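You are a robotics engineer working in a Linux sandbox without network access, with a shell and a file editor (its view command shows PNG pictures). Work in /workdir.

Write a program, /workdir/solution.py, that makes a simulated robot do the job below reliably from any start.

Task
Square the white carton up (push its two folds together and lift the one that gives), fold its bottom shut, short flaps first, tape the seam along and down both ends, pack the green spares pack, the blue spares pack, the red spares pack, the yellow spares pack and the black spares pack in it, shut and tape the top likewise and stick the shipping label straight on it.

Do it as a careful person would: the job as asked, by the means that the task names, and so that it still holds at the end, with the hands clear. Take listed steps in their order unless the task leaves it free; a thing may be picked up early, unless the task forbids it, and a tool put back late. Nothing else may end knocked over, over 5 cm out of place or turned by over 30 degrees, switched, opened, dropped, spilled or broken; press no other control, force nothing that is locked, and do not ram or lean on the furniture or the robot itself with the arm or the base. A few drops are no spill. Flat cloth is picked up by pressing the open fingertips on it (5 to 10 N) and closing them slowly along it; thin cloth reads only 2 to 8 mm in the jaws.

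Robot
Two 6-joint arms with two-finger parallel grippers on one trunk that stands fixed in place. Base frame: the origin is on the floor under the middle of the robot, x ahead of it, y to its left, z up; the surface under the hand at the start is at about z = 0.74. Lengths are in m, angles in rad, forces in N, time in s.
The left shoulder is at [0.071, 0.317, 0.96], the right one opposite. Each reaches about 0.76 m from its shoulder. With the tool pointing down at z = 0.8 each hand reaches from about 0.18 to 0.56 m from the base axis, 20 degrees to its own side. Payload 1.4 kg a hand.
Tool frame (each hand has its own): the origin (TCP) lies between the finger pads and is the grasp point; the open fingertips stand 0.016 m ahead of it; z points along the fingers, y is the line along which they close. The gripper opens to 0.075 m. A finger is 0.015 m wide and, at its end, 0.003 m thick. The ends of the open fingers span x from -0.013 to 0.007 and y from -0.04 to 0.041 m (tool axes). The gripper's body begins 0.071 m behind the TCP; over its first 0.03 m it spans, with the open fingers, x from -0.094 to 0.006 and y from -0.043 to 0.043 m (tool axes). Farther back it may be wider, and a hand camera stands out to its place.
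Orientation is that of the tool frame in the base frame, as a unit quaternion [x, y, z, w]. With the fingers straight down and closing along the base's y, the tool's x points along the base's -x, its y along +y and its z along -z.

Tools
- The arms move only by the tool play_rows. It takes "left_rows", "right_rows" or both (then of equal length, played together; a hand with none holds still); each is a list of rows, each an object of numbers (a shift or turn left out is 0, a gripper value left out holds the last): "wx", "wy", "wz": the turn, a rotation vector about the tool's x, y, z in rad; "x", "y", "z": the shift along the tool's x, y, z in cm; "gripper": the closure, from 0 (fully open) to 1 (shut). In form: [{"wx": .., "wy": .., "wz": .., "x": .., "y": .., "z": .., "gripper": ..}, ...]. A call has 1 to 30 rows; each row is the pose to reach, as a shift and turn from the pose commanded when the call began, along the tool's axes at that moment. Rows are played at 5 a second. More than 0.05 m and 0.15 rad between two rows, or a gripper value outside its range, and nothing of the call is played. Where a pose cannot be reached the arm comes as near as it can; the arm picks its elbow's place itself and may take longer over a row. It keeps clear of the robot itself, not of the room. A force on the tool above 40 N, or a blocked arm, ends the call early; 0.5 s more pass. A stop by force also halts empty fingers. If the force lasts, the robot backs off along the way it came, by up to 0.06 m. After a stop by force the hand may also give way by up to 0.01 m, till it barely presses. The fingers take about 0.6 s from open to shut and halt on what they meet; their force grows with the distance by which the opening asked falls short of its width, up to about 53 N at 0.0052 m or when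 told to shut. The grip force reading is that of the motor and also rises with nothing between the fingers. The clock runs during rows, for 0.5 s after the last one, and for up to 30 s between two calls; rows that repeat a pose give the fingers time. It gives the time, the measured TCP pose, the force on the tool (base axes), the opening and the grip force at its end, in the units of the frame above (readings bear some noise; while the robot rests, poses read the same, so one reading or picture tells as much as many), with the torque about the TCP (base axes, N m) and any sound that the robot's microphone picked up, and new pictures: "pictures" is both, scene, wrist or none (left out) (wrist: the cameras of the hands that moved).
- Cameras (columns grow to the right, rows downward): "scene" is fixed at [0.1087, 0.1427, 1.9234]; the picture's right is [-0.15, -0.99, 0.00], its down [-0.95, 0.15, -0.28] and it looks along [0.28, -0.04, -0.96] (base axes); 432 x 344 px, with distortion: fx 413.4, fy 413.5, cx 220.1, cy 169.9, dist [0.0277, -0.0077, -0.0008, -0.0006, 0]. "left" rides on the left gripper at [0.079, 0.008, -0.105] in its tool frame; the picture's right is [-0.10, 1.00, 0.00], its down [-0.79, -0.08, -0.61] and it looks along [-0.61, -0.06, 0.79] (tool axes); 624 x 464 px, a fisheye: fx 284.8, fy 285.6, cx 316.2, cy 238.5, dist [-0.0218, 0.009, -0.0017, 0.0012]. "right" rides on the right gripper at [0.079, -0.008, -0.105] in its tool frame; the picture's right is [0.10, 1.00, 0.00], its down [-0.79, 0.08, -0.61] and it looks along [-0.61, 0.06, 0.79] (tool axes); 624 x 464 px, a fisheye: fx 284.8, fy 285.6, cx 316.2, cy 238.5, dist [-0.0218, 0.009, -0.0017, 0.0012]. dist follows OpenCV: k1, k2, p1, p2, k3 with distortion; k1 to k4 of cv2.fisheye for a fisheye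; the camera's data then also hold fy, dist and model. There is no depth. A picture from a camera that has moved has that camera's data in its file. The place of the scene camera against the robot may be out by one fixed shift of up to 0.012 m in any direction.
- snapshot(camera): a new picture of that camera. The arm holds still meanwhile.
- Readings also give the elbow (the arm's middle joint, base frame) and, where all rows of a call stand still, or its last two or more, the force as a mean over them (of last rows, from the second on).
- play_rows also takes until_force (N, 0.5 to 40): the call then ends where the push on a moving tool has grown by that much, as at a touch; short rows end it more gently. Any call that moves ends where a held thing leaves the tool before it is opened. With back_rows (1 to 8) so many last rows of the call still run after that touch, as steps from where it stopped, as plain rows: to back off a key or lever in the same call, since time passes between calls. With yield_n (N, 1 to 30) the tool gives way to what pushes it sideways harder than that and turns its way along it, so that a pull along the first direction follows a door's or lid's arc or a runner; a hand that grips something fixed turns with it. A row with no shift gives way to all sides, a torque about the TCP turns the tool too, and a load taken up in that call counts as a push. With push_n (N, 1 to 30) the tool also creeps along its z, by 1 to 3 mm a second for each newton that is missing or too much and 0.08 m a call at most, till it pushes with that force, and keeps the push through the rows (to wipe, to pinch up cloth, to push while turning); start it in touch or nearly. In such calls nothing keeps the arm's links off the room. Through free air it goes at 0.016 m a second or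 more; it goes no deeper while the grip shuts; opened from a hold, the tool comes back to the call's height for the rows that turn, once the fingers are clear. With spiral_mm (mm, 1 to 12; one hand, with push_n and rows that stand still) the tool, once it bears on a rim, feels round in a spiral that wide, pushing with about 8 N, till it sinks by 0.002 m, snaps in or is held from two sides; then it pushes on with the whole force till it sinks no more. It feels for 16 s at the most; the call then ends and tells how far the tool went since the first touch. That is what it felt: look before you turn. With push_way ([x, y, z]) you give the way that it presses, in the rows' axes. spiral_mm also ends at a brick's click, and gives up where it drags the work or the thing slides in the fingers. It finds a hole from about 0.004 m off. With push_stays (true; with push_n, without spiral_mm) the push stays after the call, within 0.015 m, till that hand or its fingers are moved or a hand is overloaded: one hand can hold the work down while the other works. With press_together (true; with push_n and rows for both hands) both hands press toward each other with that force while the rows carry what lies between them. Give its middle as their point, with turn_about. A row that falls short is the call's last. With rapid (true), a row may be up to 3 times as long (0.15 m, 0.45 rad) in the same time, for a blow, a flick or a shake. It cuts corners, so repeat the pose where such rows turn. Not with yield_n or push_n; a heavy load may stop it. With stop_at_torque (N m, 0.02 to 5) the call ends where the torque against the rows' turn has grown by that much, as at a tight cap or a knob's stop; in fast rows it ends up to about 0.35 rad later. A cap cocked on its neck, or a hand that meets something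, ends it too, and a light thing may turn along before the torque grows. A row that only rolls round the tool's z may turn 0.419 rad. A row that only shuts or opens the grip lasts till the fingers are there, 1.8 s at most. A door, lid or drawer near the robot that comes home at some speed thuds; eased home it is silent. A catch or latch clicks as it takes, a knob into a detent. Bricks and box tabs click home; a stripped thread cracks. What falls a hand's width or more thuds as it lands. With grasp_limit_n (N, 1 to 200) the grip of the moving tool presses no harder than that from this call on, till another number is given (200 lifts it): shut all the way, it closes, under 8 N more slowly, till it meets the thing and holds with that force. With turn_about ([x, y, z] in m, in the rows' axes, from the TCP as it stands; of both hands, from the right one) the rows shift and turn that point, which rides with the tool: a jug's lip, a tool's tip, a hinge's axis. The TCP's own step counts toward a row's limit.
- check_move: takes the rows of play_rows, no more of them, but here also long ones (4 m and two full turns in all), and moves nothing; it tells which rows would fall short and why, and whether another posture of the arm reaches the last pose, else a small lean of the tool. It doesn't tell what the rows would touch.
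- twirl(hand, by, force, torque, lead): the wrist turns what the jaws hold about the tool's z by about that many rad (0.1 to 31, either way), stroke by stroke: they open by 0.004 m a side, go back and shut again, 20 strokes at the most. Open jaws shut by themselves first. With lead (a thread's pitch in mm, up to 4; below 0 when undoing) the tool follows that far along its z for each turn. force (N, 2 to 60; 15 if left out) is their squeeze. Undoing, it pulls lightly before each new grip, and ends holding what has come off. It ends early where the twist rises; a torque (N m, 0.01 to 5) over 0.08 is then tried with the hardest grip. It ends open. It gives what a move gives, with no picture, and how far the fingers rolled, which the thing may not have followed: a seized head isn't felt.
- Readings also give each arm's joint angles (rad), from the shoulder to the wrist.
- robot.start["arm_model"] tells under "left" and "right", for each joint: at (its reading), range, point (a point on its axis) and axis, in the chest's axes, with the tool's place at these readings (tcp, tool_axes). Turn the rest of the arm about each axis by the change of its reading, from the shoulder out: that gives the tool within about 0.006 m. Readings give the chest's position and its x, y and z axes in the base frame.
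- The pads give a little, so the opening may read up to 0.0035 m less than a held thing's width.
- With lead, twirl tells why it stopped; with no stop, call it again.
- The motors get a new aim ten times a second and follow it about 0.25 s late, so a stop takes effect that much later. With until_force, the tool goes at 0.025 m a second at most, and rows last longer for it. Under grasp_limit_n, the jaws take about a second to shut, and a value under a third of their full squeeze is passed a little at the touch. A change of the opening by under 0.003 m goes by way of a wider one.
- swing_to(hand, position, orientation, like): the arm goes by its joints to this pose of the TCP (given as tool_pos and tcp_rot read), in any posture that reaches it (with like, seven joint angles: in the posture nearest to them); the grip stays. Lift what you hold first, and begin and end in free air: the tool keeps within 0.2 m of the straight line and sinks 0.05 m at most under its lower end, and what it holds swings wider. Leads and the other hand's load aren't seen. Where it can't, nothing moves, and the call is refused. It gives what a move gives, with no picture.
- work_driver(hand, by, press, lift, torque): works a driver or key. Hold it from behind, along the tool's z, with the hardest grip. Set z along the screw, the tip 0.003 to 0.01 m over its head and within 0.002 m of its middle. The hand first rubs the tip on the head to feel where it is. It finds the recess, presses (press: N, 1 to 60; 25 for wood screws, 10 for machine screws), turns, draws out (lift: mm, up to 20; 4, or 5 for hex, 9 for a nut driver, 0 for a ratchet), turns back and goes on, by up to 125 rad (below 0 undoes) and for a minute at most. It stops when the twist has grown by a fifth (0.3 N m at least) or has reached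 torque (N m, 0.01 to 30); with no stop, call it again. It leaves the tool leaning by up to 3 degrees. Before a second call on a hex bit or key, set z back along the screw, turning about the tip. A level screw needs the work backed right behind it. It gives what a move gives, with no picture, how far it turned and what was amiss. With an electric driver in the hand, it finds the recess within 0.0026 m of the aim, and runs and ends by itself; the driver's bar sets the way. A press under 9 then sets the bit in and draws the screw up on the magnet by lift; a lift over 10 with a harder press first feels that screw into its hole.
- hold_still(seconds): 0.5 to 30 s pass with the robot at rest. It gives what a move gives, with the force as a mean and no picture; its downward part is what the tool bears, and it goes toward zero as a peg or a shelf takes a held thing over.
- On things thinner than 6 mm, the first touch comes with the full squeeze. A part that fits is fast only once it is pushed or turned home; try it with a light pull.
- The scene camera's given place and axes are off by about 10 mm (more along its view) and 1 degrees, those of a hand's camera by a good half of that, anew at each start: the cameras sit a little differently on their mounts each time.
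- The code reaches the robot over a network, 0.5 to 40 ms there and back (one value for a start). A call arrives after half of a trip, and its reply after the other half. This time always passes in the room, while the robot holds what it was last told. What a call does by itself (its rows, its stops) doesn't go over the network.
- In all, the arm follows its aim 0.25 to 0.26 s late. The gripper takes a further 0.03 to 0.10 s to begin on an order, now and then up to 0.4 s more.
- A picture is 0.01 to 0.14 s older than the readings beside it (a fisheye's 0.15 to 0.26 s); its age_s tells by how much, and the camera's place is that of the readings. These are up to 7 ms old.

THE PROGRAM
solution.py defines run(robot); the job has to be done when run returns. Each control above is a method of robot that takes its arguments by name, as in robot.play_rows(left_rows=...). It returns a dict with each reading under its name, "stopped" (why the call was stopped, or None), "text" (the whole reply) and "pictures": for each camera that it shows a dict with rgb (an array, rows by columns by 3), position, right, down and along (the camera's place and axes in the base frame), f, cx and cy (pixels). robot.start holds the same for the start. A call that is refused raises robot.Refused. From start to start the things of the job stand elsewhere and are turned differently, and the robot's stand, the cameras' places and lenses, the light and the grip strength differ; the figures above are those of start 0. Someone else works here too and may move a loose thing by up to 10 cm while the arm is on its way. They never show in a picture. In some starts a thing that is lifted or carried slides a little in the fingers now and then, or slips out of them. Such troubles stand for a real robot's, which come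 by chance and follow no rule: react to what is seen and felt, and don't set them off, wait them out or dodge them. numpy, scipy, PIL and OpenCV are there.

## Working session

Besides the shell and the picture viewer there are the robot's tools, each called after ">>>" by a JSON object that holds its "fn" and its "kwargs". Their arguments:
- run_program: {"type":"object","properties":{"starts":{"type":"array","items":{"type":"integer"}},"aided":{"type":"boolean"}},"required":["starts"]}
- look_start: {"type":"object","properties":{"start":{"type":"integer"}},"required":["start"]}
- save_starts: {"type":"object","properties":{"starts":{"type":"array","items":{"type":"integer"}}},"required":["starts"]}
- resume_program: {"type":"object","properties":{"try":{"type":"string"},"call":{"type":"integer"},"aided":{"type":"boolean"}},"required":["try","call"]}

Start 0 reads:
clock: 0.0
left_tool_pos: [0.217, 0.6118, 0.9582]
left_tcp_rot: [-0.004, 1.0, 0.005, 0.0]
left_contact_force: [-1.3, -0.5, -0.3]
left_torque: [0.02, 0.02, 0.01]
left_gripper_width: 0.075
left_finger_force: 0.1
left_joint angles: [-0.997, 0.377, 0.0, 1.463, 1.295, 1.578, -0.988]
left_elbow: [0.1241, 0.398, 1.2051]
right_tool_pos: [0.2727, -0.0177, 0.9594]
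right_tcp_rot: [-0.005, 1.0, 0.005, 0.0]
right_contact_force: [0.3, -0.4, 0.8]
right_torque: [0.0, 0.02, 0.01]
right_gripper_width: 0.075
right_finger_force: 0.1
right_joint angles: [0.831, 0.421, 0.0, 1.395, 1.318, 1.566, 0.82]
right_elbow: [0.146, -0.206, 1.2009]
chest position: [0.0, 0.0, 0.96]
chest axes: [[1.0, -0.0002, 0.0], [0.0002, 1.0, 0.0], [0.0, 0.0, 1.0]]
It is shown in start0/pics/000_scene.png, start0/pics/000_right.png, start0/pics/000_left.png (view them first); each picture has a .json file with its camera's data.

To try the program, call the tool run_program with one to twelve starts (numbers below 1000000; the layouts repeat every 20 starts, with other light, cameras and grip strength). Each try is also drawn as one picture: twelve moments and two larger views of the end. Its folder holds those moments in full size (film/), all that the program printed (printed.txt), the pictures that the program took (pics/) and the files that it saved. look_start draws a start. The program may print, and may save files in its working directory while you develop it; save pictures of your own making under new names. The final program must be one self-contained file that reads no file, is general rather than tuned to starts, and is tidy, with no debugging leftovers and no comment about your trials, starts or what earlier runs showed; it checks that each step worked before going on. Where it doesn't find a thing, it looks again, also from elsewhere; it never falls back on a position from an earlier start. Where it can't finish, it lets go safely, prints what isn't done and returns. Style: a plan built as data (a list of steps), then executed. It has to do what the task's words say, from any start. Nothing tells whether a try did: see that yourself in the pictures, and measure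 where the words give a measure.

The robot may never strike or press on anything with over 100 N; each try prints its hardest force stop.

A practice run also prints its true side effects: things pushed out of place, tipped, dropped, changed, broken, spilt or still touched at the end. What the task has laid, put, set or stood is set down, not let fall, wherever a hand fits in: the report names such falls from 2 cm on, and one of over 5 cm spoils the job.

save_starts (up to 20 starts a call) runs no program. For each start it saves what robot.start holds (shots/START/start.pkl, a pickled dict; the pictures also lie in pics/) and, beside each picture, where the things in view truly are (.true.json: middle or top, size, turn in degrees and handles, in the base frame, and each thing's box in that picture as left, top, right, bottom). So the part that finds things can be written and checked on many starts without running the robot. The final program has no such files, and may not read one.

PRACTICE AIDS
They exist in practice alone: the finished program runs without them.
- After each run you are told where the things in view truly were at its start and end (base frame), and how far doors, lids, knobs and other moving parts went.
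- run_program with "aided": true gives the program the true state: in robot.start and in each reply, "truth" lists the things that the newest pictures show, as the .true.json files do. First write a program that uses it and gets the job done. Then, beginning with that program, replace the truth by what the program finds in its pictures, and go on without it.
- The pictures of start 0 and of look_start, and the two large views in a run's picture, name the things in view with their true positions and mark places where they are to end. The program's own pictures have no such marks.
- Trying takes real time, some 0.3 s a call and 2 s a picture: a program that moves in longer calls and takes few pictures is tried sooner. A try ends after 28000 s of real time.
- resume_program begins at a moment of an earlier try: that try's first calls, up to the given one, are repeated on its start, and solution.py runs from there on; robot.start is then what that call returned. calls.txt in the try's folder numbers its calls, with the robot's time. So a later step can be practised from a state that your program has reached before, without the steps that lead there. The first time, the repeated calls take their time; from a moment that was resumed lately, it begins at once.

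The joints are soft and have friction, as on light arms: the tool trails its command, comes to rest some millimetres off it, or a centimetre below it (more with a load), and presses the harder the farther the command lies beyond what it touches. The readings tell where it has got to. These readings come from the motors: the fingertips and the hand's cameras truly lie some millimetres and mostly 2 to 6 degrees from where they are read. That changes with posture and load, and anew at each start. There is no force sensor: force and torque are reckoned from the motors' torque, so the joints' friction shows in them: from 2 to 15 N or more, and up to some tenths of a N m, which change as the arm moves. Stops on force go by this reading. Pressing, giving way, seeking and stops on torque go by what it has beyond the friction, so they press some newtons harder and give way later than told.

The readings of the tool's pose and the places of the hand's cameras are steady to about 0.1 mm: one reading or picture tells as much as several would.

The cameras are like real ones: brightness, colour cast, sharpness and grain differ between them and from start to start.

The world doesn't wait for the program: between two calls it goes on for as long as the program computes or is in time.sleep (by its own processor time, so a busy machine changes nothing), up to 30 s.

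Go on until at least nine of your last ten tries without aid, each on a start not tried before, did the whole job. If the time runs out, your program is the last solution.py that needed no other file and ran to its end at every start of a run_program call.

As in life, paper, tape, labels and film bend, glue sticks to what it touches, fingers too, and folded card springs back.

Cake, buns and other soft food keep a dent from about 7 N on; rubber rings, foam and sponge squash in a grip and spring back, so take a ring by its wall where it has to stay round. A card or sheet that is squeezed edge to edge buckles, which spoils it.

```bash
cd /workdir; ls -laR . | head -100; cat start0/pics/*.json; nproc; free -g; python3 -V
```

```text
.:
total 16
drwxr-xr-x  4 agent agent 4096 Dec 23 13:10 .
drwxr-xr-x 22 root  root  4096 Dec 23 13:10 ..
drwxr-xr-x  2 agent agent 4096 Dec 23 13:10 pics
drwxr-xr-x  3 agent agent 4096 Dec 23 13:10 start0

./pics:
total 8
drwxr-xr-x 2 agent agent 4096 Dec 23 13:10 .
drwxr-xr-x 4 agent agent 4096 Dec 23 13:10 ..

./start0:
total 12
drwxr-xr-x 3 agent agent 4096 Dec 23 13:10 .
drwxr-xr-x 4 agent agent 4096 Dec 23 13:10 ..
drwxr-xr-x 2 agent agent 4096 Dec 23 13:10 pics

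./start0/pics:
total 1048
drwxr-xr-x 2 agent agent   4096 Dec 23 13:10 .
drwxr-xr-x 3 agent agent   4096 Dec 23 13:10 ..
-rw-r--r-- 1 agent agent    273 Jan  1  1970 000_left.json
-rw-r--r-- 1 agent agent 431216 Jan  1  1970 000_left.png
-rw-r--r-- 1 agent agent    275 Jan  1  1970 000_right.json
-rw-r--r-- 1 agent agent 355436 Jan  1  1970 000_right.png
-rw-r--r-- 1 agent agent    279 Jan  1  1970 000_scene.json
-rw-r--r-- 1 agent agent 258403 Jan  1  1970 000_scene.png
{"position": [0.1378, 0.6168, 1.0628], "right": [0.0895, 0.9959, 0.0099], "down": [0.7874, -0.0768, 0.6116], "along": [0.6099, -0.047, -0.791], "f": 284.8, "cx": 316.2, "cy": 238.5, "fy": 285.6, "dist": [-0.0218, 0.009, -0.0017, 0.0012], "model": "fisheye", "age_s": 0.177}{"position": [0.1936, -0.0268, 1.0648], "right": [-0.1081, 0.9941, 0.0085], "down": [0.7849, 0.0801, 0.6145], "along": [0.6102, 0.0731, -0.7889], "f": 284.8, "cx": 316.2, "cy": 238.5, "fy": 285.6, "dist": [-0.0218, 0.009, -0.0017, 0.0012], "model": "fisheye", "age_s": 0.221}{"position": [0.1087, 0.1427, 1.9234], "right": [-0.1538, -0.9881, 0.0], "down": [-0.9489, 0.1477, -0.2787], "along": [0.2754, -0.0429, -0.9604], "f": 413.4, "cx": 220.1, "cy": 169.9, "fy": 413.5, "dist": [0.0277, -0.0077, -0.0008, -0.0006, 0], "model": "radial", "age_s": 0.069}2
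               total        used        free      shared  buff/cache   available
Mem:               3           0           3           0           0           3
Swap:              0           0           0
Python 3.13.15
```

View /workdir/start0/pics/000_scene.png

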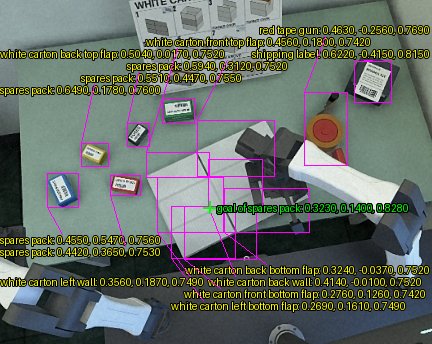

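View /workdir/start0/pics/000_right.png

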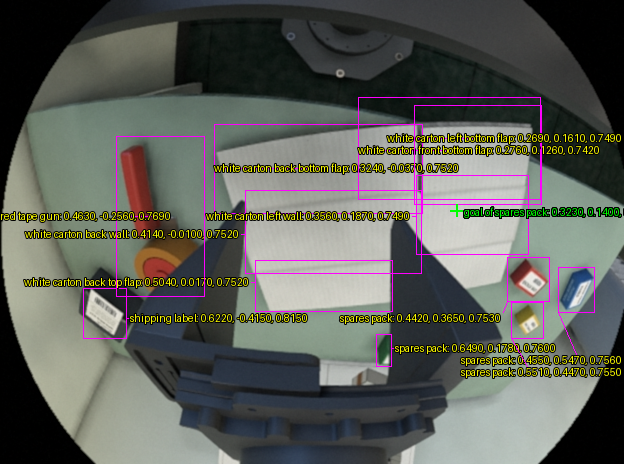

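View /workdir/start0/pics/000_left.png

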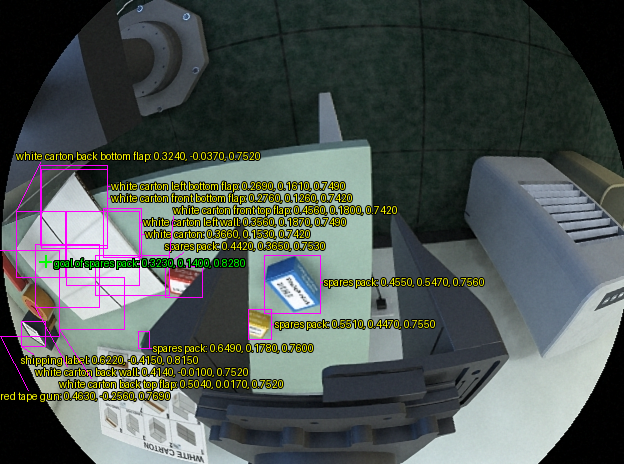

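>>> {"fn": "save_starts", "kwargs": {"starts": [0,1,2,3,4,5,6,7,8,9,10,11,12,13,14,15,16,17,18,19]}}

```text
shots/0: start.pkl, pics/000_scene.true.json, pics/000_right.true.json, pics/000_left.true.json
shots/1: start.pkl, pics/000_scene.true.json, pics/000_right.true.json, pics/000_left.true.json
shots/2: start.pkl, pics/000_scene.true.json, pics/000_right.true.json, pics/000_left.true.json
shots/3: start.pkl, pics/000_scene.true.json, pics/000_right.true.json, pics/000_left.true.json
shots/4: start.pkl, pics/000_scene.true.json, pics/000_right.true.json, pics/000_left.true.json
shots/5: start.pkl, pics/000_scene.true.json, pics/000_right.true.json, pics/000_left.true.json
shots/6: start.pkl, pics/000_scene.true.json, pics/000_right.true.json, pics/000_left.true.json
shots/7: start.pkl, pics/000_scene.true.json, pics/000_right.true.json, pics/000_left.true.json
shots/8: start.pkl, pics/000_scene.true.json, pics/000_right.true.json, pics/000_left.true.json
shots/9: start.pkl, pics/000_scene.true.json, pics/000_right.true.json, pics/000_left.true.json
shots/10: start.pkl, pics/000_scene.true.json, pics/000_right.true.json, pics/000_left.true.json
shots/11: start.pkl, pics/000_scene.true.json, pics/000_right.true.json, pics/000_left.true.json
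shots/12: start.pkl, pics/000_scene.true.json, pics/000_right.true.json, pics/000_left.true.json
shots/13: start.pkl, pics/000_scene.true.json, pics/000_right.true.json, pics/000_left.true.json
shots/14: start.pkl, pics/000_scene.true.json, pics/000_right.true.json, pics/000_left.true.json
shots/15: start.pkl, pics/000_scene.true.json, pics/000_right.true.json, pics/000_left.true.json
shots/16: start.pkl, pics/000_scene.true.json, pics/000_right.true.json, pics/000_left.true.json
shots/17: start.pkl, pics/000_scene.true.json, pics/000_right.true.json, pics/000_left.true.json
shots/18: start.pkl, pics/000_scene.true.json, pics/000_right.true.json, pics/000_left.true.json
shots/19: start.pkl, pics/000_scene.true.json, pics/000_right.true.json, pics/000_left.true.json
```

>>> {"fn": "look_start", "kwargs": {"start": 1}}

```text
clock: 0.0
left_tool_pos: [0.2404, 0.5997, 0.9587]
left_tcp_rot: [-0.005, 1.0, 0.006, -0.001]
left_contact_force: [0.3, 0.2, -0.7]
left_torque: [0.01, 0.02, -0.01]
left_gripper_width: 0.075
left_finger_force: 0.1
left_joint angles: [-0.925, 0.391, 0.0, 1.44, 1.302, 1.58, -0.915]
left_elbow: [0.1329, 0.3958, 1.204]
right_tool_pos: [0.2725, -0.0292, 0.9592]
right_tcp_rot: [-0.004, 1.0, 0.002, 0.003]
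right_contact_force: [-0.5, -0.9, -0.4]
right_torque: [0.0, -0.01, 0.0]
right_gripper_width: 0.075
right_finger_force: 0.1
right_joint angles: [0.813, 0.386, 0.0, 1.443, 1.304, 1.573, 0.805]
right_elbow: [0.142, -0.2132, 1.205]
chest position: [-0.0, -0.0001, 0.96]
chest axes: [[1.0, -0.0002, 0.0], [0.0002, 1.0, 0.0], [0.0, 0.0, 1.0]]
pictures: runs/002_start1/pics/000_scene.png, runs/002_start1/pics/000_right.png, runs/002_start1/pics/000_left.png
```

```bash
cd /workdir; ls shots/0 shots/0/pics; cat shots/0/pics/000_scene.true.json | python3 -m json.tool --compact | sed 's/},{/},\n{/g'; python3 -c "
import pickle
s=pickle.load(open('shots/0/start.pkl','rb'))
for k,v in s.items():
    if k=='pictures':
        for c,p in v.items(): print(c,{a:(b if a!='rgb' else b.shape) for a,b in p.items()})
    else: print(k,v)
"; pip list 2>/dev/null
```

```text
shots/0:
pics
start.pkl

shots/0/pics:
000_left.json
000_left.png
000_left.true.json
000_right.json
000_right.png
000_right.true.json
000_scene.json
000_scene.png
000_scene.true.json
{"time_s":0.0,"things":[{"name":"white carton","centre":[0.366,0.153,0.742],"size":[0.24,0.101,0.004],"yaw":-73.0,"tilt":0,"foot_top_z":[0.74,0.743]},
{"name":"spares pack","centre":[0.649,0.178,0.76],"size":[0.09,0.052,0.04],"yaw":89.0,"tilt":0,"foot_top_z":[0.74,0.78],"box":[162,98,194,123]},
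{"name":"white carton inside","top":[0.323,0.14,0.828],"size":[0.228,0.158],"yaw":-73.0},
{"name":"spares pack","centre":[0.455,0.547,0.756],"size":[0.085,0.05,0.032],"yaw":20.0,"tilt":0,"foot_top_z":[0.74,0.772],"box":[47,173,78,207]},
{"name":"spares pack","centre":[0.442,0.365,0.753],"size":[0.075,0.045,0.026],"yaw":-110.0,"tilt":0,"foot_top_z":[0.74,0.766],"box":[110,175,140,195]},
{"name":"spares pack","centre":[0.551,0.447,0.755],"size":[0.062,0.04,0.03],"yaw":-124.0,"tilt":0,"foot_top_z":[0.74,0.77],"box":[81,143,108,166]},
{"name":"spares pack","centre":[0.594,0.312,0.752],"size":[0.06,0.036,0.024],"yaw":-43.0,"tilt":0,"foot_top_z":[0.74,0.764],"box":[127,123,149,146]},
{"name":"shipping label","centre":[0.622,-0.415,0.815],"size":[0.076,0.114,0.0],"yaw":-126.0,"tilt":0,"foot_top_z":[0.814,0.816],"box":[354,61,391,102]},
{"name":"white carton back bottom flap","centre":[0.324,-0.037,0.752],"handles":[[0.302,-0.084,0.752]],"moves":"turns","axis":[0.29,-0.96,0.0],"pivot":[0.366,-0.024,0.752],"now":0.0,"shut_open":[90.0,0.0],"box":[224,188,309,232]},
{"name":"white carton back wall","centre":[0.414,-0.01,0.752],"moves":"turns","axis":[-0.96,-0.29,0.0],"pivot":[0.448,-0.125,0.75],"now":178.0,"shut_open":[90.0,0.0],"box":[208,159,262,206]},
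{"name":"white carton front bottom flap","centre":[0.276,0.126,0.742],"handles":[[0.231,0.154,0.742]],"moves":"turns","axis":[-0.29,0.96,0.0],"pivot":[0.317,0.138,0.742],"now":0.0,"shut_open":[90.0,0.0],"box":[184,206,256,259]},
{"name":"white carton left bottom flap","centre":[0.269,0.161,0.749],"handles":[[0.244,0.125,0.75]],"moves":"turns","axis":[0.29,-0.96,0.03],"pivot":[0.311,0.173,0.749],"now":0.0,"shut_open":[90.0,0.0],"box":[171,206,235,258]},
{"name":"white carton back top flap","centre":[0.504,0.017,0.752],"handles":[[0.537,0.027,0.752]],"moves":"turns","axis":[-0.29,0.96,0.0],"pivot":[0.463,0.005,0.752],"now":0.0,"shut_open":[90.0,0.0],"box":[197,120,274,176]},
{"name":"white carton left wall","centre":[0.356,0.187,0.749],"moves":"turns","axis":[-0.96,-0.29,0.0],"pivot":[0.38,0.105,0.75],"now":2.0,"shut_open":[90.0,0.0],"box":[157,177,223,232]},
{"name":"white carton front top flap","centre":[0.456,0.18,0.742],"handles":[[0.489,0.19,0.742]],"moves":"turns","axis":[0.29,-0.96,0.0],"pivot":[0.414,0.167,0.742],"now":0.0,"shut_open":[90.0,0.0],"box":[146,152,209,177]},
{"name":"red tape gun","centre":[0.463,-0.256,0.769],"size":[0.307,0.125,0.058],"yaw":2.0,"tilt":0,"foot_top_z":[0.74,0.798],"handles":[[0.371,-0.277,0.769]],"box":[304,92,347,165]}]}
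stopped None
text clock: 0.0
left_tool_pos: [0.217, 0.6118, 0.9582]
left_tcp_rot: [-0.004, 1.0, 0.005, 0.0]
left_contact_force: [-1.3, -0.5, -0.3]
left_torque: [0.02, 0.02, 0.01]
left_gripper_width: 0.075
left_finger_force: 0.1
left_joint angles: [-0.997, 0.377, 0.0, 1.463, 1.295, 1.578, -0.988]
left_elbow: [0.1241, 0.398, 1.2051]
right_tool_pos: [0.2727, -0.0177, 0.9594]
right_tcp_rot: [-0.005, 1.0, 0.005, 0.0]
right_contact_force: [0.3, -0.4, 0.8]
right_torque: [0.0, 0.02, 0.01]
right_gripper_width: 0.075
right_finger_force: 0.1
right_joint angles: [0.831, 0.421, 0.0, 1.395, 1.318, 1.566, 0.82]
right_elbow: [0.146, -0.206, 1.2009]
chest position: [0.0, 0.0, 0.96]
chest axes: [[1.0, -0.0002, 0.0], [0.0002, 1.0, 0.0], [0.0, 0.0, 1.0]]
clock 0.0
left_tool_pos [0.217, 0.6118, 0.9582]
left_tcp_rot [-0.004, 1.0, 0.005, 0.0]
left_contact_force [-1.3, -0.5, -0.3]
left_torque [0.02, 0.02, 0.01]
left_gripper_width 0.075
left_finger_force 0.1
left_joint angles [-0.997, 0.377, 0.0, 1.463, 1.295, 1.578, -0.988]
left_elbow [0.1241, 0.398, 1.2051]
right_tool_pos [0.2727, -0.0177, 0.9594]
right_tcp_rot [-0.005, 1.0, 0.005, 0.0]
right_contact_force [0.3, -0.4, 0.8]
right_torque [0.0, 0.02, 0.01]
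right_gripper_width 0.075
right_finger_force 0.1
right_joint angles [0.831, 0.421, 0.0, 1.395, 1.318, 1.566, 0.82]
right_elbow [0.146, -0.206, 1.2009]
chest position [0.0, 0.0, 0.96]
chest axes [[1.0, -0.0002, 0.0], [0.0002, 1.0, 0.0], [0.0, 0.0, 1.0]]
scene {'position': array([0.1087, 0.1427, 1.9234]), 'right': array([-0.1538, -0.9881,  0.    ]), 'down': array([-0.9489,  0.1477, -0.2787]), 'along': array([ 0.2754, -0.0429, -0.9604]), 'f': 413.4, 'cx': 220.1, 'cy': 169.9, 'fy': 413.5, 'dist': array([ 0.0277, -0.0077, -0.0008, -0.0006,  0.    ]), 'model': 'radial', 'age_s': 0.069, 'rgb': (344, 432, 3)}
right {'position': array([ 0.1936, -0.0268,  1.0648]), 'right': array([-0.1081,  0.9941,  0.0085]), 'down': array([0.7849, 0.0801, 0.6145]), 'along': array([ 0.6102,  0.0731, -0.7889]), 'f': 284.8, 'cx': 316.2, 'cy': 238.5, 'fy': 285.6, 'dist': array([-0.0218,  0.009 , -0.0017,  0.0012]), 'model': 'fisheye', 'age_s': 0.221, 'rgb': (464, 624, 3)}
left {'position': array([0.1378, 0.6168, 1.0628]), 'right': array([0.0895, 0.9959, 0.0099]), 'down': array([ 0.7874, -0.0768,  0.6116]), 'along': array([ 0.6099, -0.047 , -0.791 ]), 'f': 284.8, 'cx': 316.2, 'cy': 238.5, 'fy': 285.6, 'dist': array([-0.0218,  0.009 , -0.0017,  0.0012]), 'model': 'fisheye', 'age_s': 0.177, 'rgb': (464, 624, 3)}
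arm_model {'left': {'at': [-0.99641, 0.37717, 0.0, 1.46171, 1.29416, 1.57725, -0.98821], 'range': [[-2.58309, 3.01942], [-1.53589, 2.05949], [0.0, 0.0], [0.03491, 3.05433], [-1.53589, 1.53589], [0.03491, 3.10669], [-2.05949, 2.05949]], 'point': [[0.06, 0.3, -0.0409], [0.0709, 0.3168, 0.0], [0.0709, 0.3168, 0.0], [0.1237, 0.3984, 0.2454], [0.2607, 0.6101, 0.2384], [0.2825, 0.6438, 0.1647], [0.261, 0.611, 0.1291]], 'axis': [[0.0, 0.0, -1.0], [-0.8395, 0.5433, 0.0], [0.0, 0.0, 0.0], [-0.8395, 0.5433, 0.0], [-0.8395, 0.5433, 0.0], [0.5433, 0.8395, 0.0084], [0.0009, -0.0105, 0.9999]], 'slides': [False, False, False, False, False, False, False], 'tcp': [0.2169, 0.612, -0.0019], 'tool_axes': [[-1.0, -0.0082, 0.0008], [-0.0082, 0.9999, 0.0105], [-0.0009, 0.0105, -0.9999]]}, 'right': {'at': [0.83113, 0.42045, 0.0, 1.39522, 1.31842, 1.56469, 0.8203], 'range': [[-2.58309, 3.01942], [-1.53589, 2.05949], [0.0, 0.0], [0.03491, 3.05433], [-1.53589, 1.53589], [0.03491, 3.10669], [-2.05949, 2.05949]], 'point': [[0.06, -0.3, -0.0409], [0.0735, -0.2852, 0.0], [0.0735, -0.2852, 0.0], [0.1461, -0.2056, 0.241], [0.3161, -0.0193, 0.2398], [0.3431, 0.0103, 0.1661], [0.3165, -0.0186, 0.1305]], 'axis': [[0.0, 0.0, 1.0], [-0.7387, 0.6741, 0.0], [0.0, 0.0, 0.0], [-0.7387, 0.6741, 0.0], [-0.7387, 0.6741, 0.0], [-0.674, -0.7387, -0.0075], [0.0006, 0.0096, -1.0]], 'slides': [False, False, False, False, False, False, False], 'tcp': [0.2726, -0.0178, -0.0005], 'tool_axes': [[-0.9999, -0.0108, -0.0007], [-0.0108, 0.9999, 0.0096], [0.0006, 0.0096, -1.0]]}}
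```

```bash
cd /workdir; python3 -c "
import numpy, scipy, cv2, PIL
print(numpy.__version__, scipy.__version__, cv2.__version__)
import importlib
for m in ['matplotlib','mujoco','torch','sklearn','skimage','numba']:
    try: importlib.import_module(m); print(m,'ok')
    except Exception as e: print(m,'no')
"; which gcc g++ cc
mkdir -p w; python3 -c "
import pickle,cv2,numpy as np
ims=[pickle.load(open(f'shots/{i}/start.pkl','rb'))['pictures']['scene']['rgb'] for i in range(20)]
print([i.shape for i in ims])
for k in range(2):
  pass
g=np.vstack([np.hstack(ims[r*4:r*4+4]) for r in range(5)])
cv2.imwrite('w/all.png',g[...,::-1])
cv2.imwrite('w/s0.png',cv2.resize(ims[0][...,::-1],None,fx=3.5,fy=3.5,interpolation=cv2.INTER_CUBIC))
"
```

```text
2.3.5 1.16.1 4.12.0
matplotlib no
mujoco ok
torch no
sklearn no
skimage no
numba no
[(344, 432, 3), (344, 432, 3), (344, 432, 3), (344, 432, 3), (344, 432, 3), (344, 432, 3), (344, 432, 3), (344, 432, 3), (344, 432, 3), (344, 432, 3), (344, 432, 3), (344, 432, 3), (344, 432, 3), (344, 432, 3), (344, 432, 3), (344, 432, 3), (344, 432, 3), (344, 432, 3), (344, 432, 3), (344, 432, 3)]which: no gcc in (/usr/local/sbin:/usr/local/bin:/usr/sbin:/usr/bin:/sbin:/bin)
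which: no g++ in (/usr/local/sbin:/usr/local/bin:/usr/sbin:/usr/bin:/sbin:/bin)
which: no cc in (/usr/local/sbin:/usr/local/bin:/usr/sbin:/usr/bin:/sbin:/bin)
```

View /workdir/w/all.png

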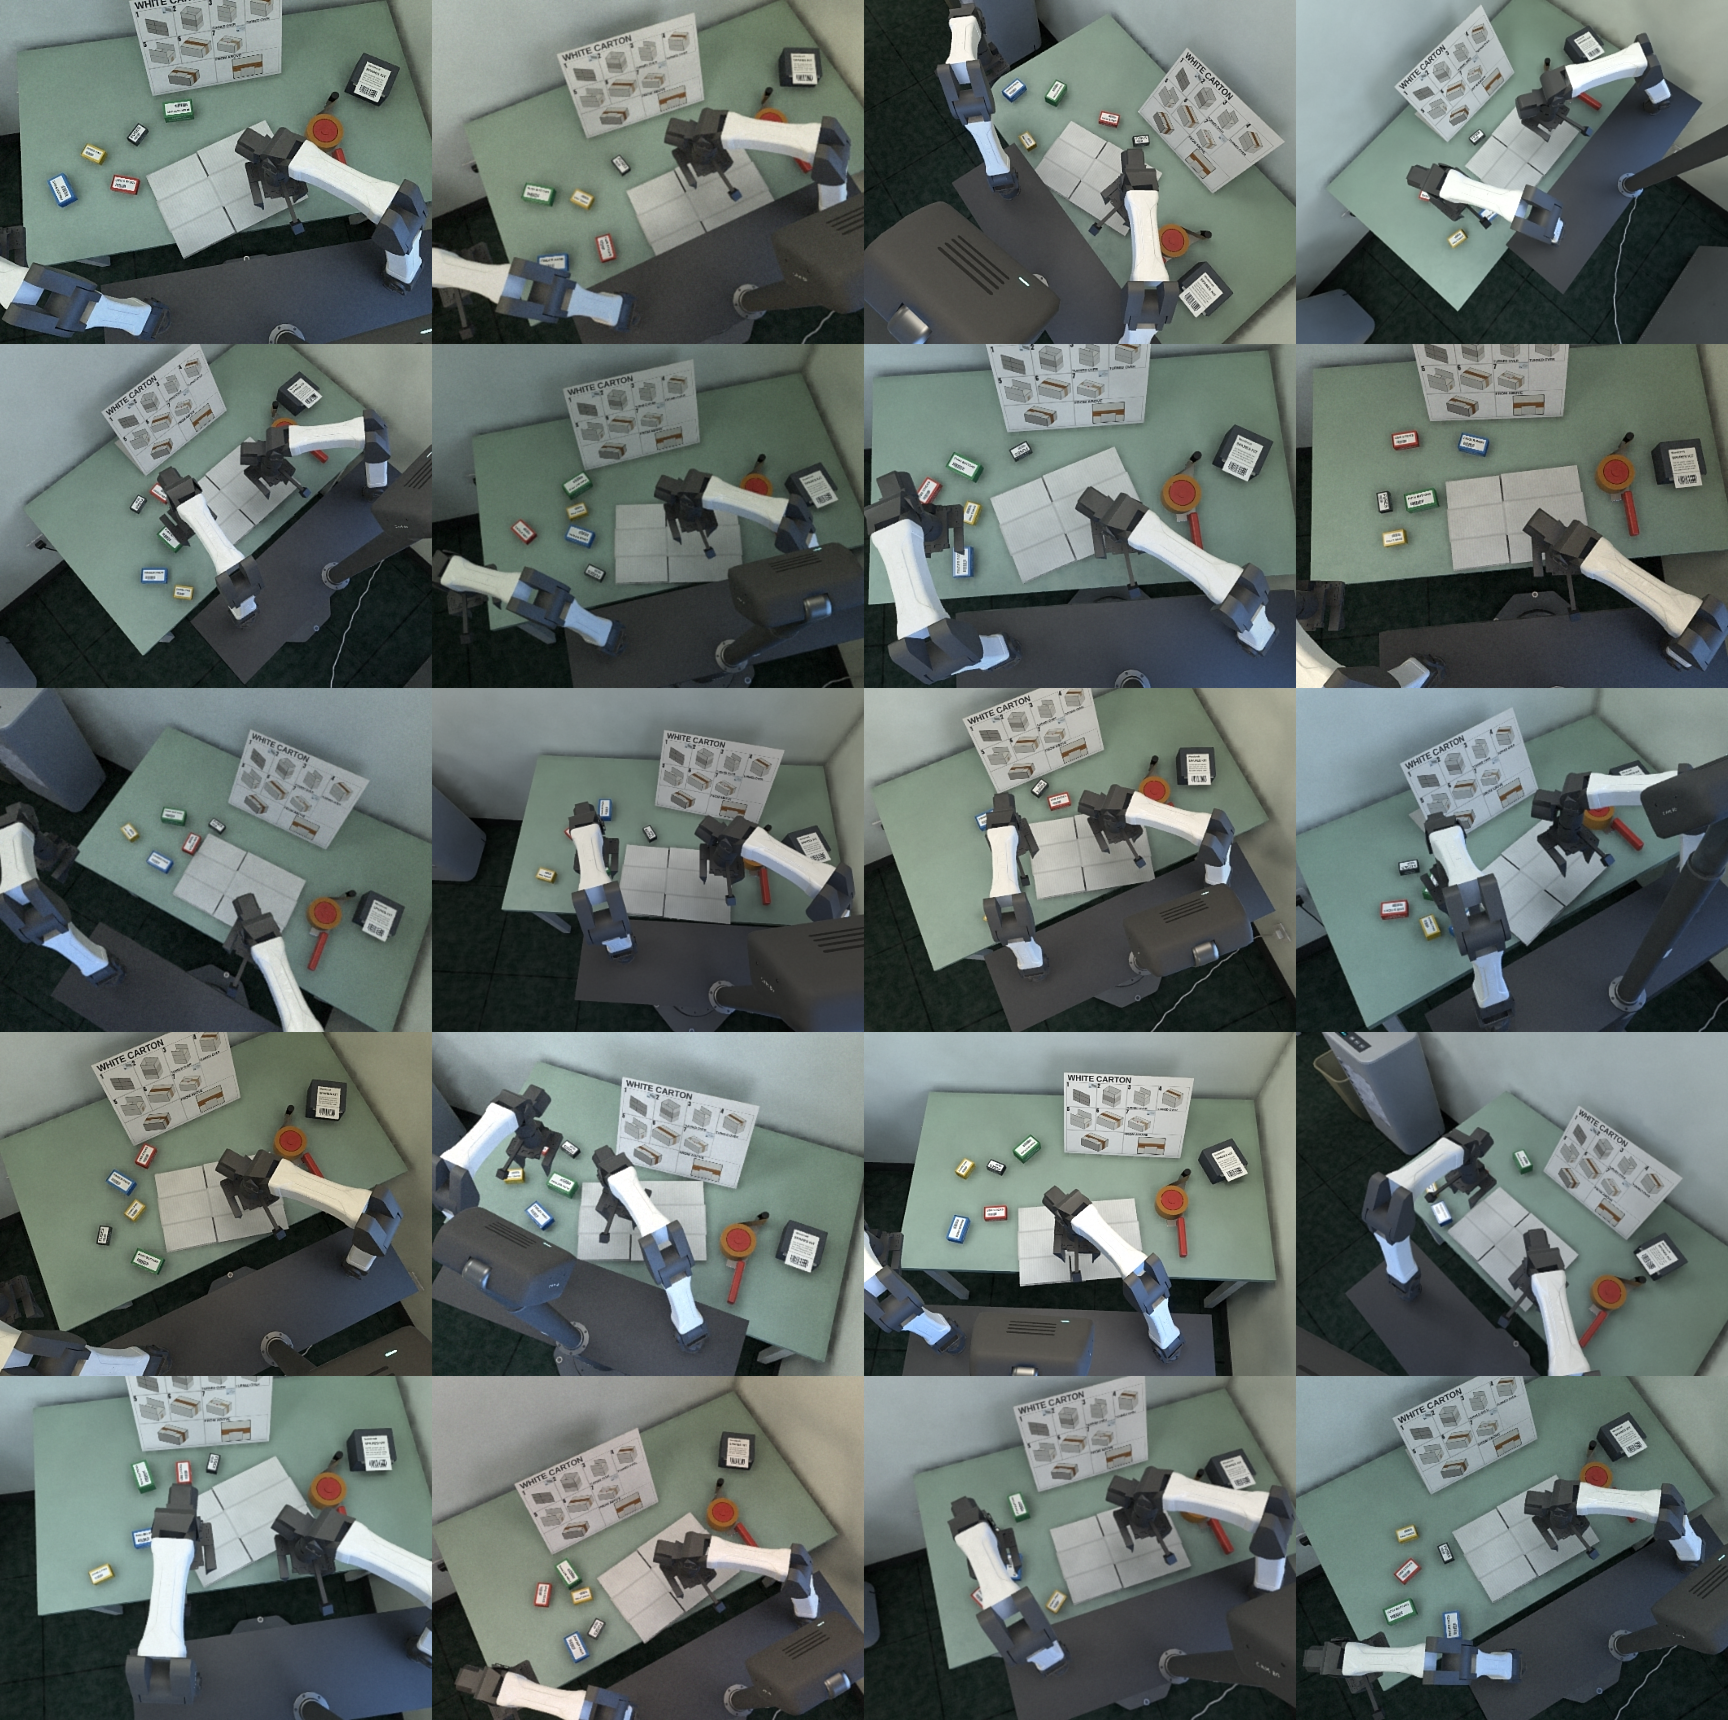

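View /workdir/w/s0.png

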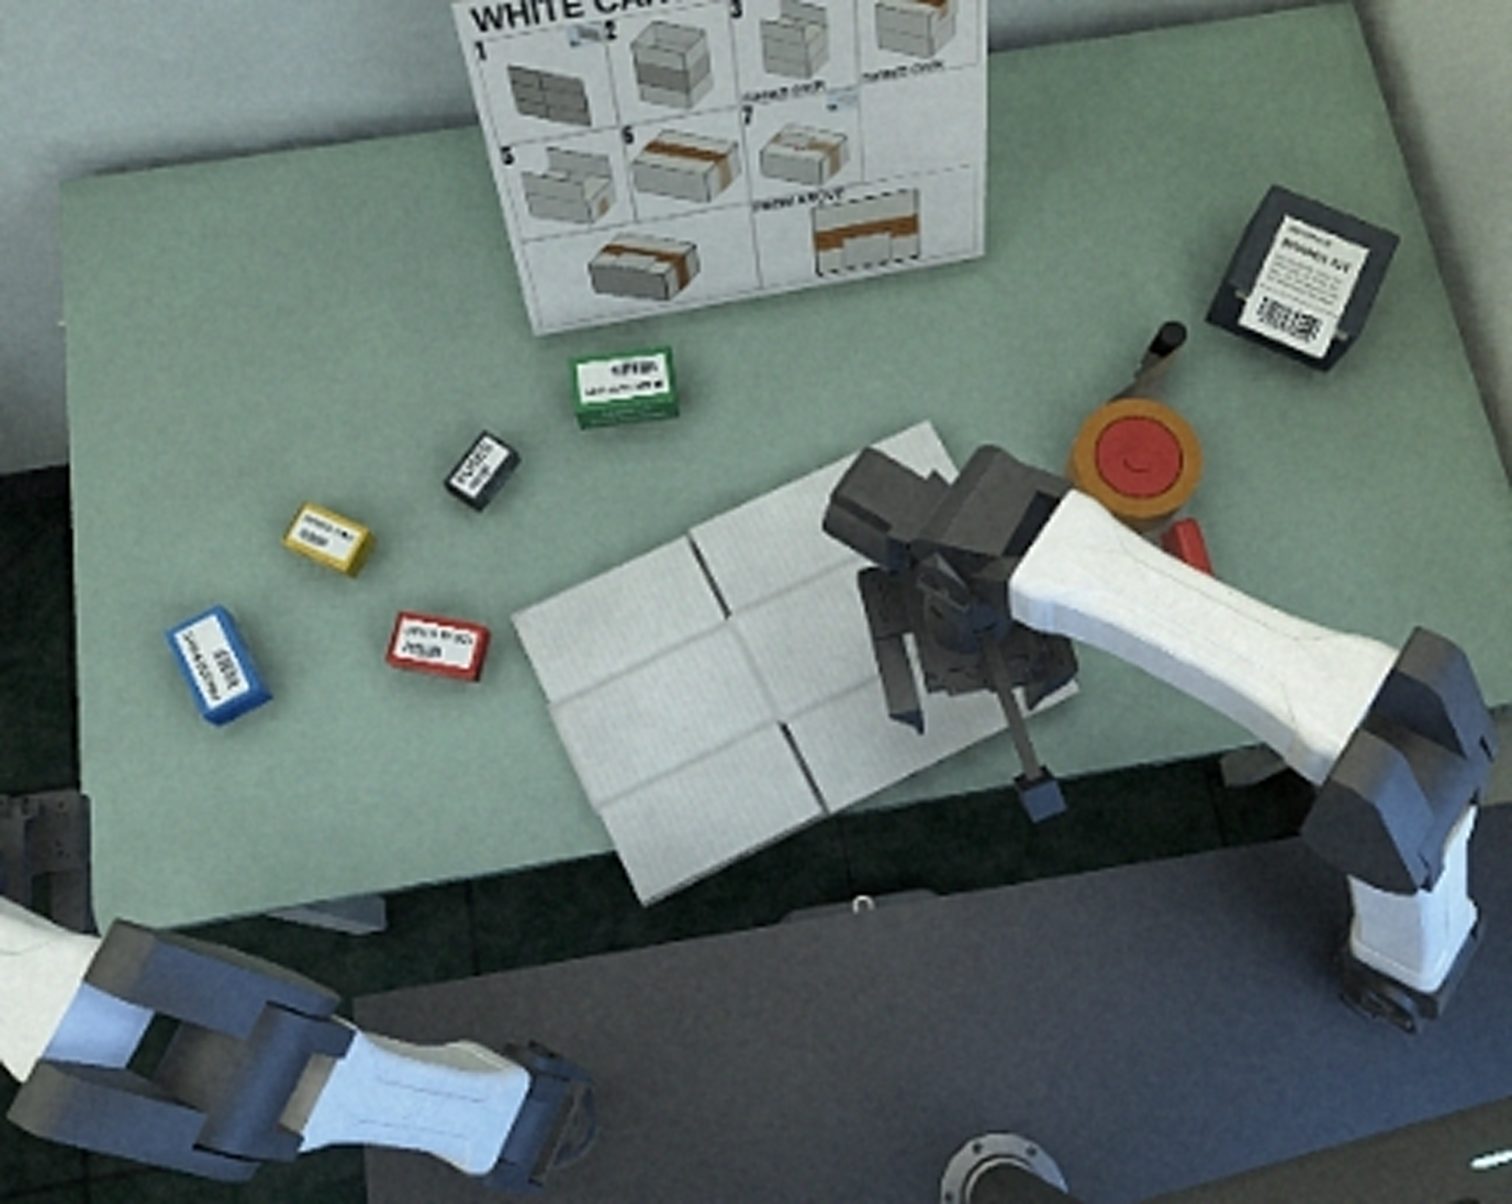

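```bash
cd /workdir; cat > w/tab.py <<'E'
import json,pickle,numpy as np
for i in range(20):
    T={}
    for c in ['scene','left','right']:
        for t in json.load(open(f'shots/{i}/pics/000_{c}.true.json'))['things']:
            T[(t['name'],tuple(t.get('size',[])))]=t
    s=pickle.load(open(f'shots/{i}/start.pkl','rb'))
    o=f'{i:2d} cam {s["pictures"]["scene"]["position"].round(2)} '
    for (n,sz),t in sorted(T.items()):
        if n in('white carton','red tape gun','shipping label'): o+=f' {n.split()[-1]} {t["centre"]} {t["yaw"]}'+(str(sz) if i<1 or n=='white carton' else '')
    print(o)
    print('     ',[(t['centre'][:2],t['yaw']) for (n,sz),t in sorted(T.items()) if n=='spares pack'], set(sz for (n,sz) in T if n=='spares pack') if i<3 else '')
    if i<3: print([n for n,_ in T])
E
python3 w/tab.py; python3 -c "import mujoco; print(mujoco.__version__)"
```

```text
 0 cam [0.11 0.14 1.92]  gun [0.463, -0.256, 0.769] 2.0(0.307, 0.125, 0.058) label [0.622, -0.415, 0.815] -126.0(0.076, 0.114, 0.0) carton [0.366, 0.153, 0.742] -73.0(0.24, 0.101, 0.004)
      [([0.594, 0.312], -43.0), ([0.551, 0.447], -124.0), ([0.442, 0.365], -110.0), ([0.455, 0.547], 20.0), ([0.649, 0.178], 89.0)] {(0.06, 0.036, 0.024), (0.085, 0.05, 0.032), (0.075, 0.045, 0.026), (0.062, 0.04, 0.03), (0.09, 0.052, 0.04)}
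['white carton', 'spares pack', 'white carton inside', 'spares pack', 'spares pack', 'spares pack', 'spares pack', 'shipping label', 'white carton back bottom flap', 'white carton back wall', 'white carton front bottom flap', 'white carton left bottom flap', 'white carton back top flap', 'white carton left wall', 'white carton front top flap', 'red tape gun']
 1 cam [0.03 0.24 1.95]  label [0.52, -0.534, 0.815] -117.0 carton [0.266, 0.048, 0.742] -90.0(0.24, 0.101, 0.004)
      [([0.485, 0.146], -167.0), ([0.43, 0.3], 39.0), ([0.261, 0.292], 172.0), ([0.283, 0.449], -109.0), ([0.5, 0.417], -126.0)] {(0.06, 0.036, 0.024), (0.085, 0.05, 0.032), (0.075, 0.045, 0.026), (0.062, 0.04, 0.03), (0.09, 0.052, 0.04)}
['white carton', 'spares pack', 'white carton inside', 'spares pack', 'spares pack', 'spares pack', 'spares pack', 'shipping label', 'white carton back wall', 'white carton left wall', 'white carton back top flap', 'white carton front top flap', 'white carton back bottom flap', 'white carton front bottom flap', 'white carton left top flap', 'white carton left bottom flap']
 2 cam [ 0.09 -0.06  1.84]  gun [0.363, -0.156, 0.769] 2.0 label [0.352, -0.317, 0.815] -89.0 carton [0.315, 0.277, 0.742] -70.0(0.24, 0.101, 0.004)
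      [([0.564, 0.203], -30.0), ([0.214, 0.456], 88.0), ([0.522, 0.347], 129.0), ([0.294, 0.673], 10.0), ([0.421, 0.562], -155.0)] {(0.06, 0.036, 0.024), (0.085, 0.05, 0.032), (0.075, 0.045, 0.026), (0.062, 0.04, 0.03), (0.09, 0.052, 0.04)}
['white carton', 'spares pack', 'white carton inside', 'spares pack', 'spares pack', 'spares pack', 'spares pack', 'shipping label', 'white carton back bottom flap', 'white carton back wall', 'red tape gun', 'white carton back top flap', 'white carton front bottom flap', 'white carton left bottom flap', 'white carton left wall', 'white carton front top flap']
 3 cam [0.16 0.39 1.82]  label [0.406, -0.4, 0.815] -109.0 carton [0.352, 0.189, 0.742] -90.0(0.24, 0.101, 0.004)
      [([0.526, 0.184], -98.0), ([0.318, 0.532], 76.0), ([0.508, 0.479], 25.0), ([0.284, 0.377], 81.0), ([0.381, 0.397], -114.0)] 
 4 cam [0.04 0.41 2.12]  gun [0.413, -0.306, 0.769] 2.0 label [0.505, -0.455, 0.815] -90.0
      [([0.615, 0.298], 109.0), ([0.26, 0.388], -140.0), ([0.589, 0.209], 11.0), ([0.371, 0.424], -133.0), ([0.431, 0.296], -175.0)] 
 5 cam [-0.11  0.23  2.16]  label [0.392, -0.433, 0.815] -80.0 carton [0.36, 0.13, 0.742] -102.0(0.24, 0.101, 0.004)
      [([0.298, 0.328], 51.0), ([0.517, 0.347], 99.0), ([0.487, 0.529], 34.0), ([0.429, 0.353], 57.0), ([0.611, 0.331], 113.0)] 
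 6 cam [0.22 0.1  1.9 ]  gun [0.413, -0.206, 0.769] 2.0 label [0.532, -0.37, 0.815] -121.0 carton [0.393, 0.21, 0.742] -71.0(0.24, 0.101, 0.004)
      [([0.621, 0.265], 116.0), ([0.441, 0.417], 158.0), ([0.515, 0.544], -34.0), ([0.3, 0.443], -1.0), ([0.58, 0.432], -120.0)] 
 7 cam [0.23 0.07 1.88]  gun [0.513, -0.256, 0.769] 2.0 label [0.538, -0.437, 0.815] -89.0
      [([0.531, 0.447], -174.0), ([0.418, 0.417], 96.0), ([0.721, 0.377], -85.0), ([0.687, 0.169], -109.0), ([0.524, 0.335], -82.0)] 
 8 cam [0.22 0.01 1.87]  gun [0.513, -0.206, 0.769] 2.0 label [0.605, -0.355, 0.815] -90.0
      [([0.674, 0.292], -99.0), ([0.49, 0.57], 68.0), ([0.563, 0.341], -177.0), ([0.443, 0.406], -91.0), ([0.627, 0.457], -72.0)] 
 9 cam [-0.04  0.2   1.87]  gun [0.413, -0.156, 0.769] 2.0 label [0.465, -0.347, 0.815] -70.0 carton [0.338, 0.228, 0.742] -93.0(0.24, 0.101, 0.004)
      [([0.528, 0.251], 32.0), ([0.331, 0.624], 76.0), ([0.527, 0.545], 138.0), ([0.623, 0.438], 4.0), ([0.358, 0.436], 116.0)] 
10 cam [-0.    0.16  2.17]  gun [0.413, -0.306, 0.769] 2.0 label [0.45, -0.461, 0.815] -114.0
      [([0.641, 0.06], 118.0), ([0.275, 0.375], 42.0), ([0.566, 0.017], -98.0), ([0.606, 0.267], -89.0), ([0.359, 0.288], -14.0)] 
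11 cam [-0.22  0.43  1.96]  label [0.52, -0.524, 0.815] -98.0 carton [0.387, 0.027, 0.742] -76.0(0.24, 0.101, 0.004)
      [([0.635, 0.281], 71.0), ([0.413, 0.315], 174.0), ([0.519, 0.378], 66.0), ([0.365, 0.226], -71.0), ([0.528, 0.239], -45.0)] 
12 cam [0.15 0.08 1.92]  label [0.563, -0.516, 0.815] -123.0 carton [0.443, 0.034, 0.742] -104.0(0.24, 0.101, 0.004)
      [([0.475, 0.342], -31.0), ([0.508, 0.221], -60.0), ([0.673, 0.117], -49.0), ([0.618, 0.227], -146.0), ([0.336, 0.244], -137.0)] 
13 cam [-0.12 -0.27  2.14]  label [0.424, -0.53, 0.815] -91.0 carton [0.348, 0.044, 0.742] -70.0(0.24, 0.101, 0.004)
      [([0.534, 0.289], 71.0), ([0.374, 0.421], 114.0), ([0.511, 0.389], 78.0), ([0.274, 0.279], -115.0), ([0.398, 0.254], 84.0)] 
14 cam [-0.07 -0.08  2.22]  label [0.682, -0.541, 0.815] -65.0 carton [0.401, 0.047, 0.742] -83.0(0.24, 0.101, 0.004)
      [([0.674, 0.271], 68.0), ([0.663, 0.379], -27.0), ([0.497, 0.253], -84.0), ([0.435, 0.371], 169.0), ([0.748, 0.166], 138.0)] 
15 cam [ 0.14 -0.06  1.82]  gun [0.463, -0.156, 0.769] 2.0 label [0.694, -0.191, 0.815] -110.0
      [([0.44, 0.543], 7.0), ([0.351, 0.591], -114.0), ([0.536, 0.522], 97.0), ([0.31, 0.481], -108.0), ([0.693, 0.422], 67.0)] 
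16 cam [0.16 0.21 1.85]  gun [0.513, -0.206, 0.769] 2.0 label [0.635, -0.356, 0.815] -96.0
      [([0.704, 0.141], 159.0), ([0.391, 0.522], -72.0), ([0.682, 0.24], -3.0), ([0.485, 0.375], -86.0), ([0.686, 0.369], 11.0)] 
17 cam [0.05 0.26 2.23]  label [0.667, -0.457, 0.815] -125.0 carton [0.391, 0.057, 0.742] -82.0(0.24, 0.101, 0.004)
      [([0.353, 0.268], 124.0), ([0.471, 0.262], 79.0), ([0.537, 0.373], 146.0), ([0.33, 0.349], 180.0), ([0.561, 0.27], 7.0)] 
18 cam [0.03 0.22 1.82]  label [0.455, -0.455, 0.815] -90.0 carton [0.35, 0.09, 0.742] -90.0(0.24, 0.101, 0.004)
      [([0.516, 0.392], -65.0), ([0.238, 0.257], -50.0), ([0.32, 0.471], -152.0), ([0.391, 0.357], 162.0), ([0.594, 0.286], 3.0)] 
19 cam [0.06 0.33 2.18]  label [0.505, -0.405, 0.815] -90.0 carton [0.4, 0.14, 0.742] -90.0(0.24, 0.101, 0.004)
      [([0.48, 0.308], 174.0), ([0.598, 0.386], 80.0), ([0.488, 0.441], -74.0), ([0.264, 0.4], -23.0), ([0.382, 0.518], -97.0)] 
3.10.0
```

```bash
cd /workdir; cat > solution.py <<'E'
import numpy as np, os, time
from scipy.spatial.transform import Rotation as Rot
def R_from(z, x):
    z=np.array(z,float); z/=np.linalg.norm(z); x=np.array(x,float); x-=z*(x@z); x/=np.linalg.norm(x)
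    return np.c_[x,np.cross(z,x),z]
def run(robot):
    print(os.getcwd(), [a for a in dir(robot) if not a.startswith('_')])
    print(robot.start.keys())
    for t in robot.start['truth']: print(t)
    def sw(h,p,R):
        t=time.time()
        try:
            r=robot.swing_to(hand=h,position=list(map(float,p)),orientation=list(map(float,Rot.from_matrix(R).as_quat())))
            print(h,p,time.time()-t,r.keys(),r['text'])
        except robot.Refused as e: print('refused',h,p,e)
    def snap(c):
        t=time.time(); r=robot.snapshot(camera=c); print('snap',c,time.time()-t,r.keys(), r['text']); return r
    D=R_from([0,0,-1],[-1,0,0])
    sw('right',[0.3,-0.5,1.0],D)
    r=snap('scene')
    for t in r['truth']: print(t)
    print(robot.check_move(right_rows=[dict(z=5),dict(x=-60)]))
    r=robot.play_rows(right_rows=[dict(z=-1),dict(z=-2)],pictures='both'); print(r['text'])
    sw('right',[0.50,-0.26,0.90],D); snap('right')
    sw('right',[0.55,-0.26,0.85],R_from([-.3,0,-1],[-1,0,0])); snap('right')
    sw('right',[0.42,-0.26,0.85],R_from([-.3,0,-1],[-1,0,0])); snap('right')
    sw('right',[0.45,-0.16,0.9],R_from([0,-.3,-1],[0,1,0])); snap('right')
    sw('right',[0.50,-0.12,0.82],R_from([0,-.3,-1],[0,1,0])); snap('right')
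    sw('right',[0.45,-0.16,0.95],D)
    sw('right',[0.45,-0.42,0.95],D)
    sw('right',[0.40,-0.44,0.84],D); snap('right')
    sw('right',[0.40,-0.44,0.78],R_from([.5,0,-1],[-1,0,0])); snap('right')
    sw('right',[0.35,-0.5,1.0],D)
    sw('left',[0.45,0.3,1.0],D)
    sw('left',[0.66,0.1,0.95],R_from([.5,0,-1],[-1,0,0])); snap('left')
    sw('left',[0.72,0.1,0.90],R_from([.6,0,-1],[-1,0,0])); snap('left')
    snap('scene')
E
```

```text
(no output)
```

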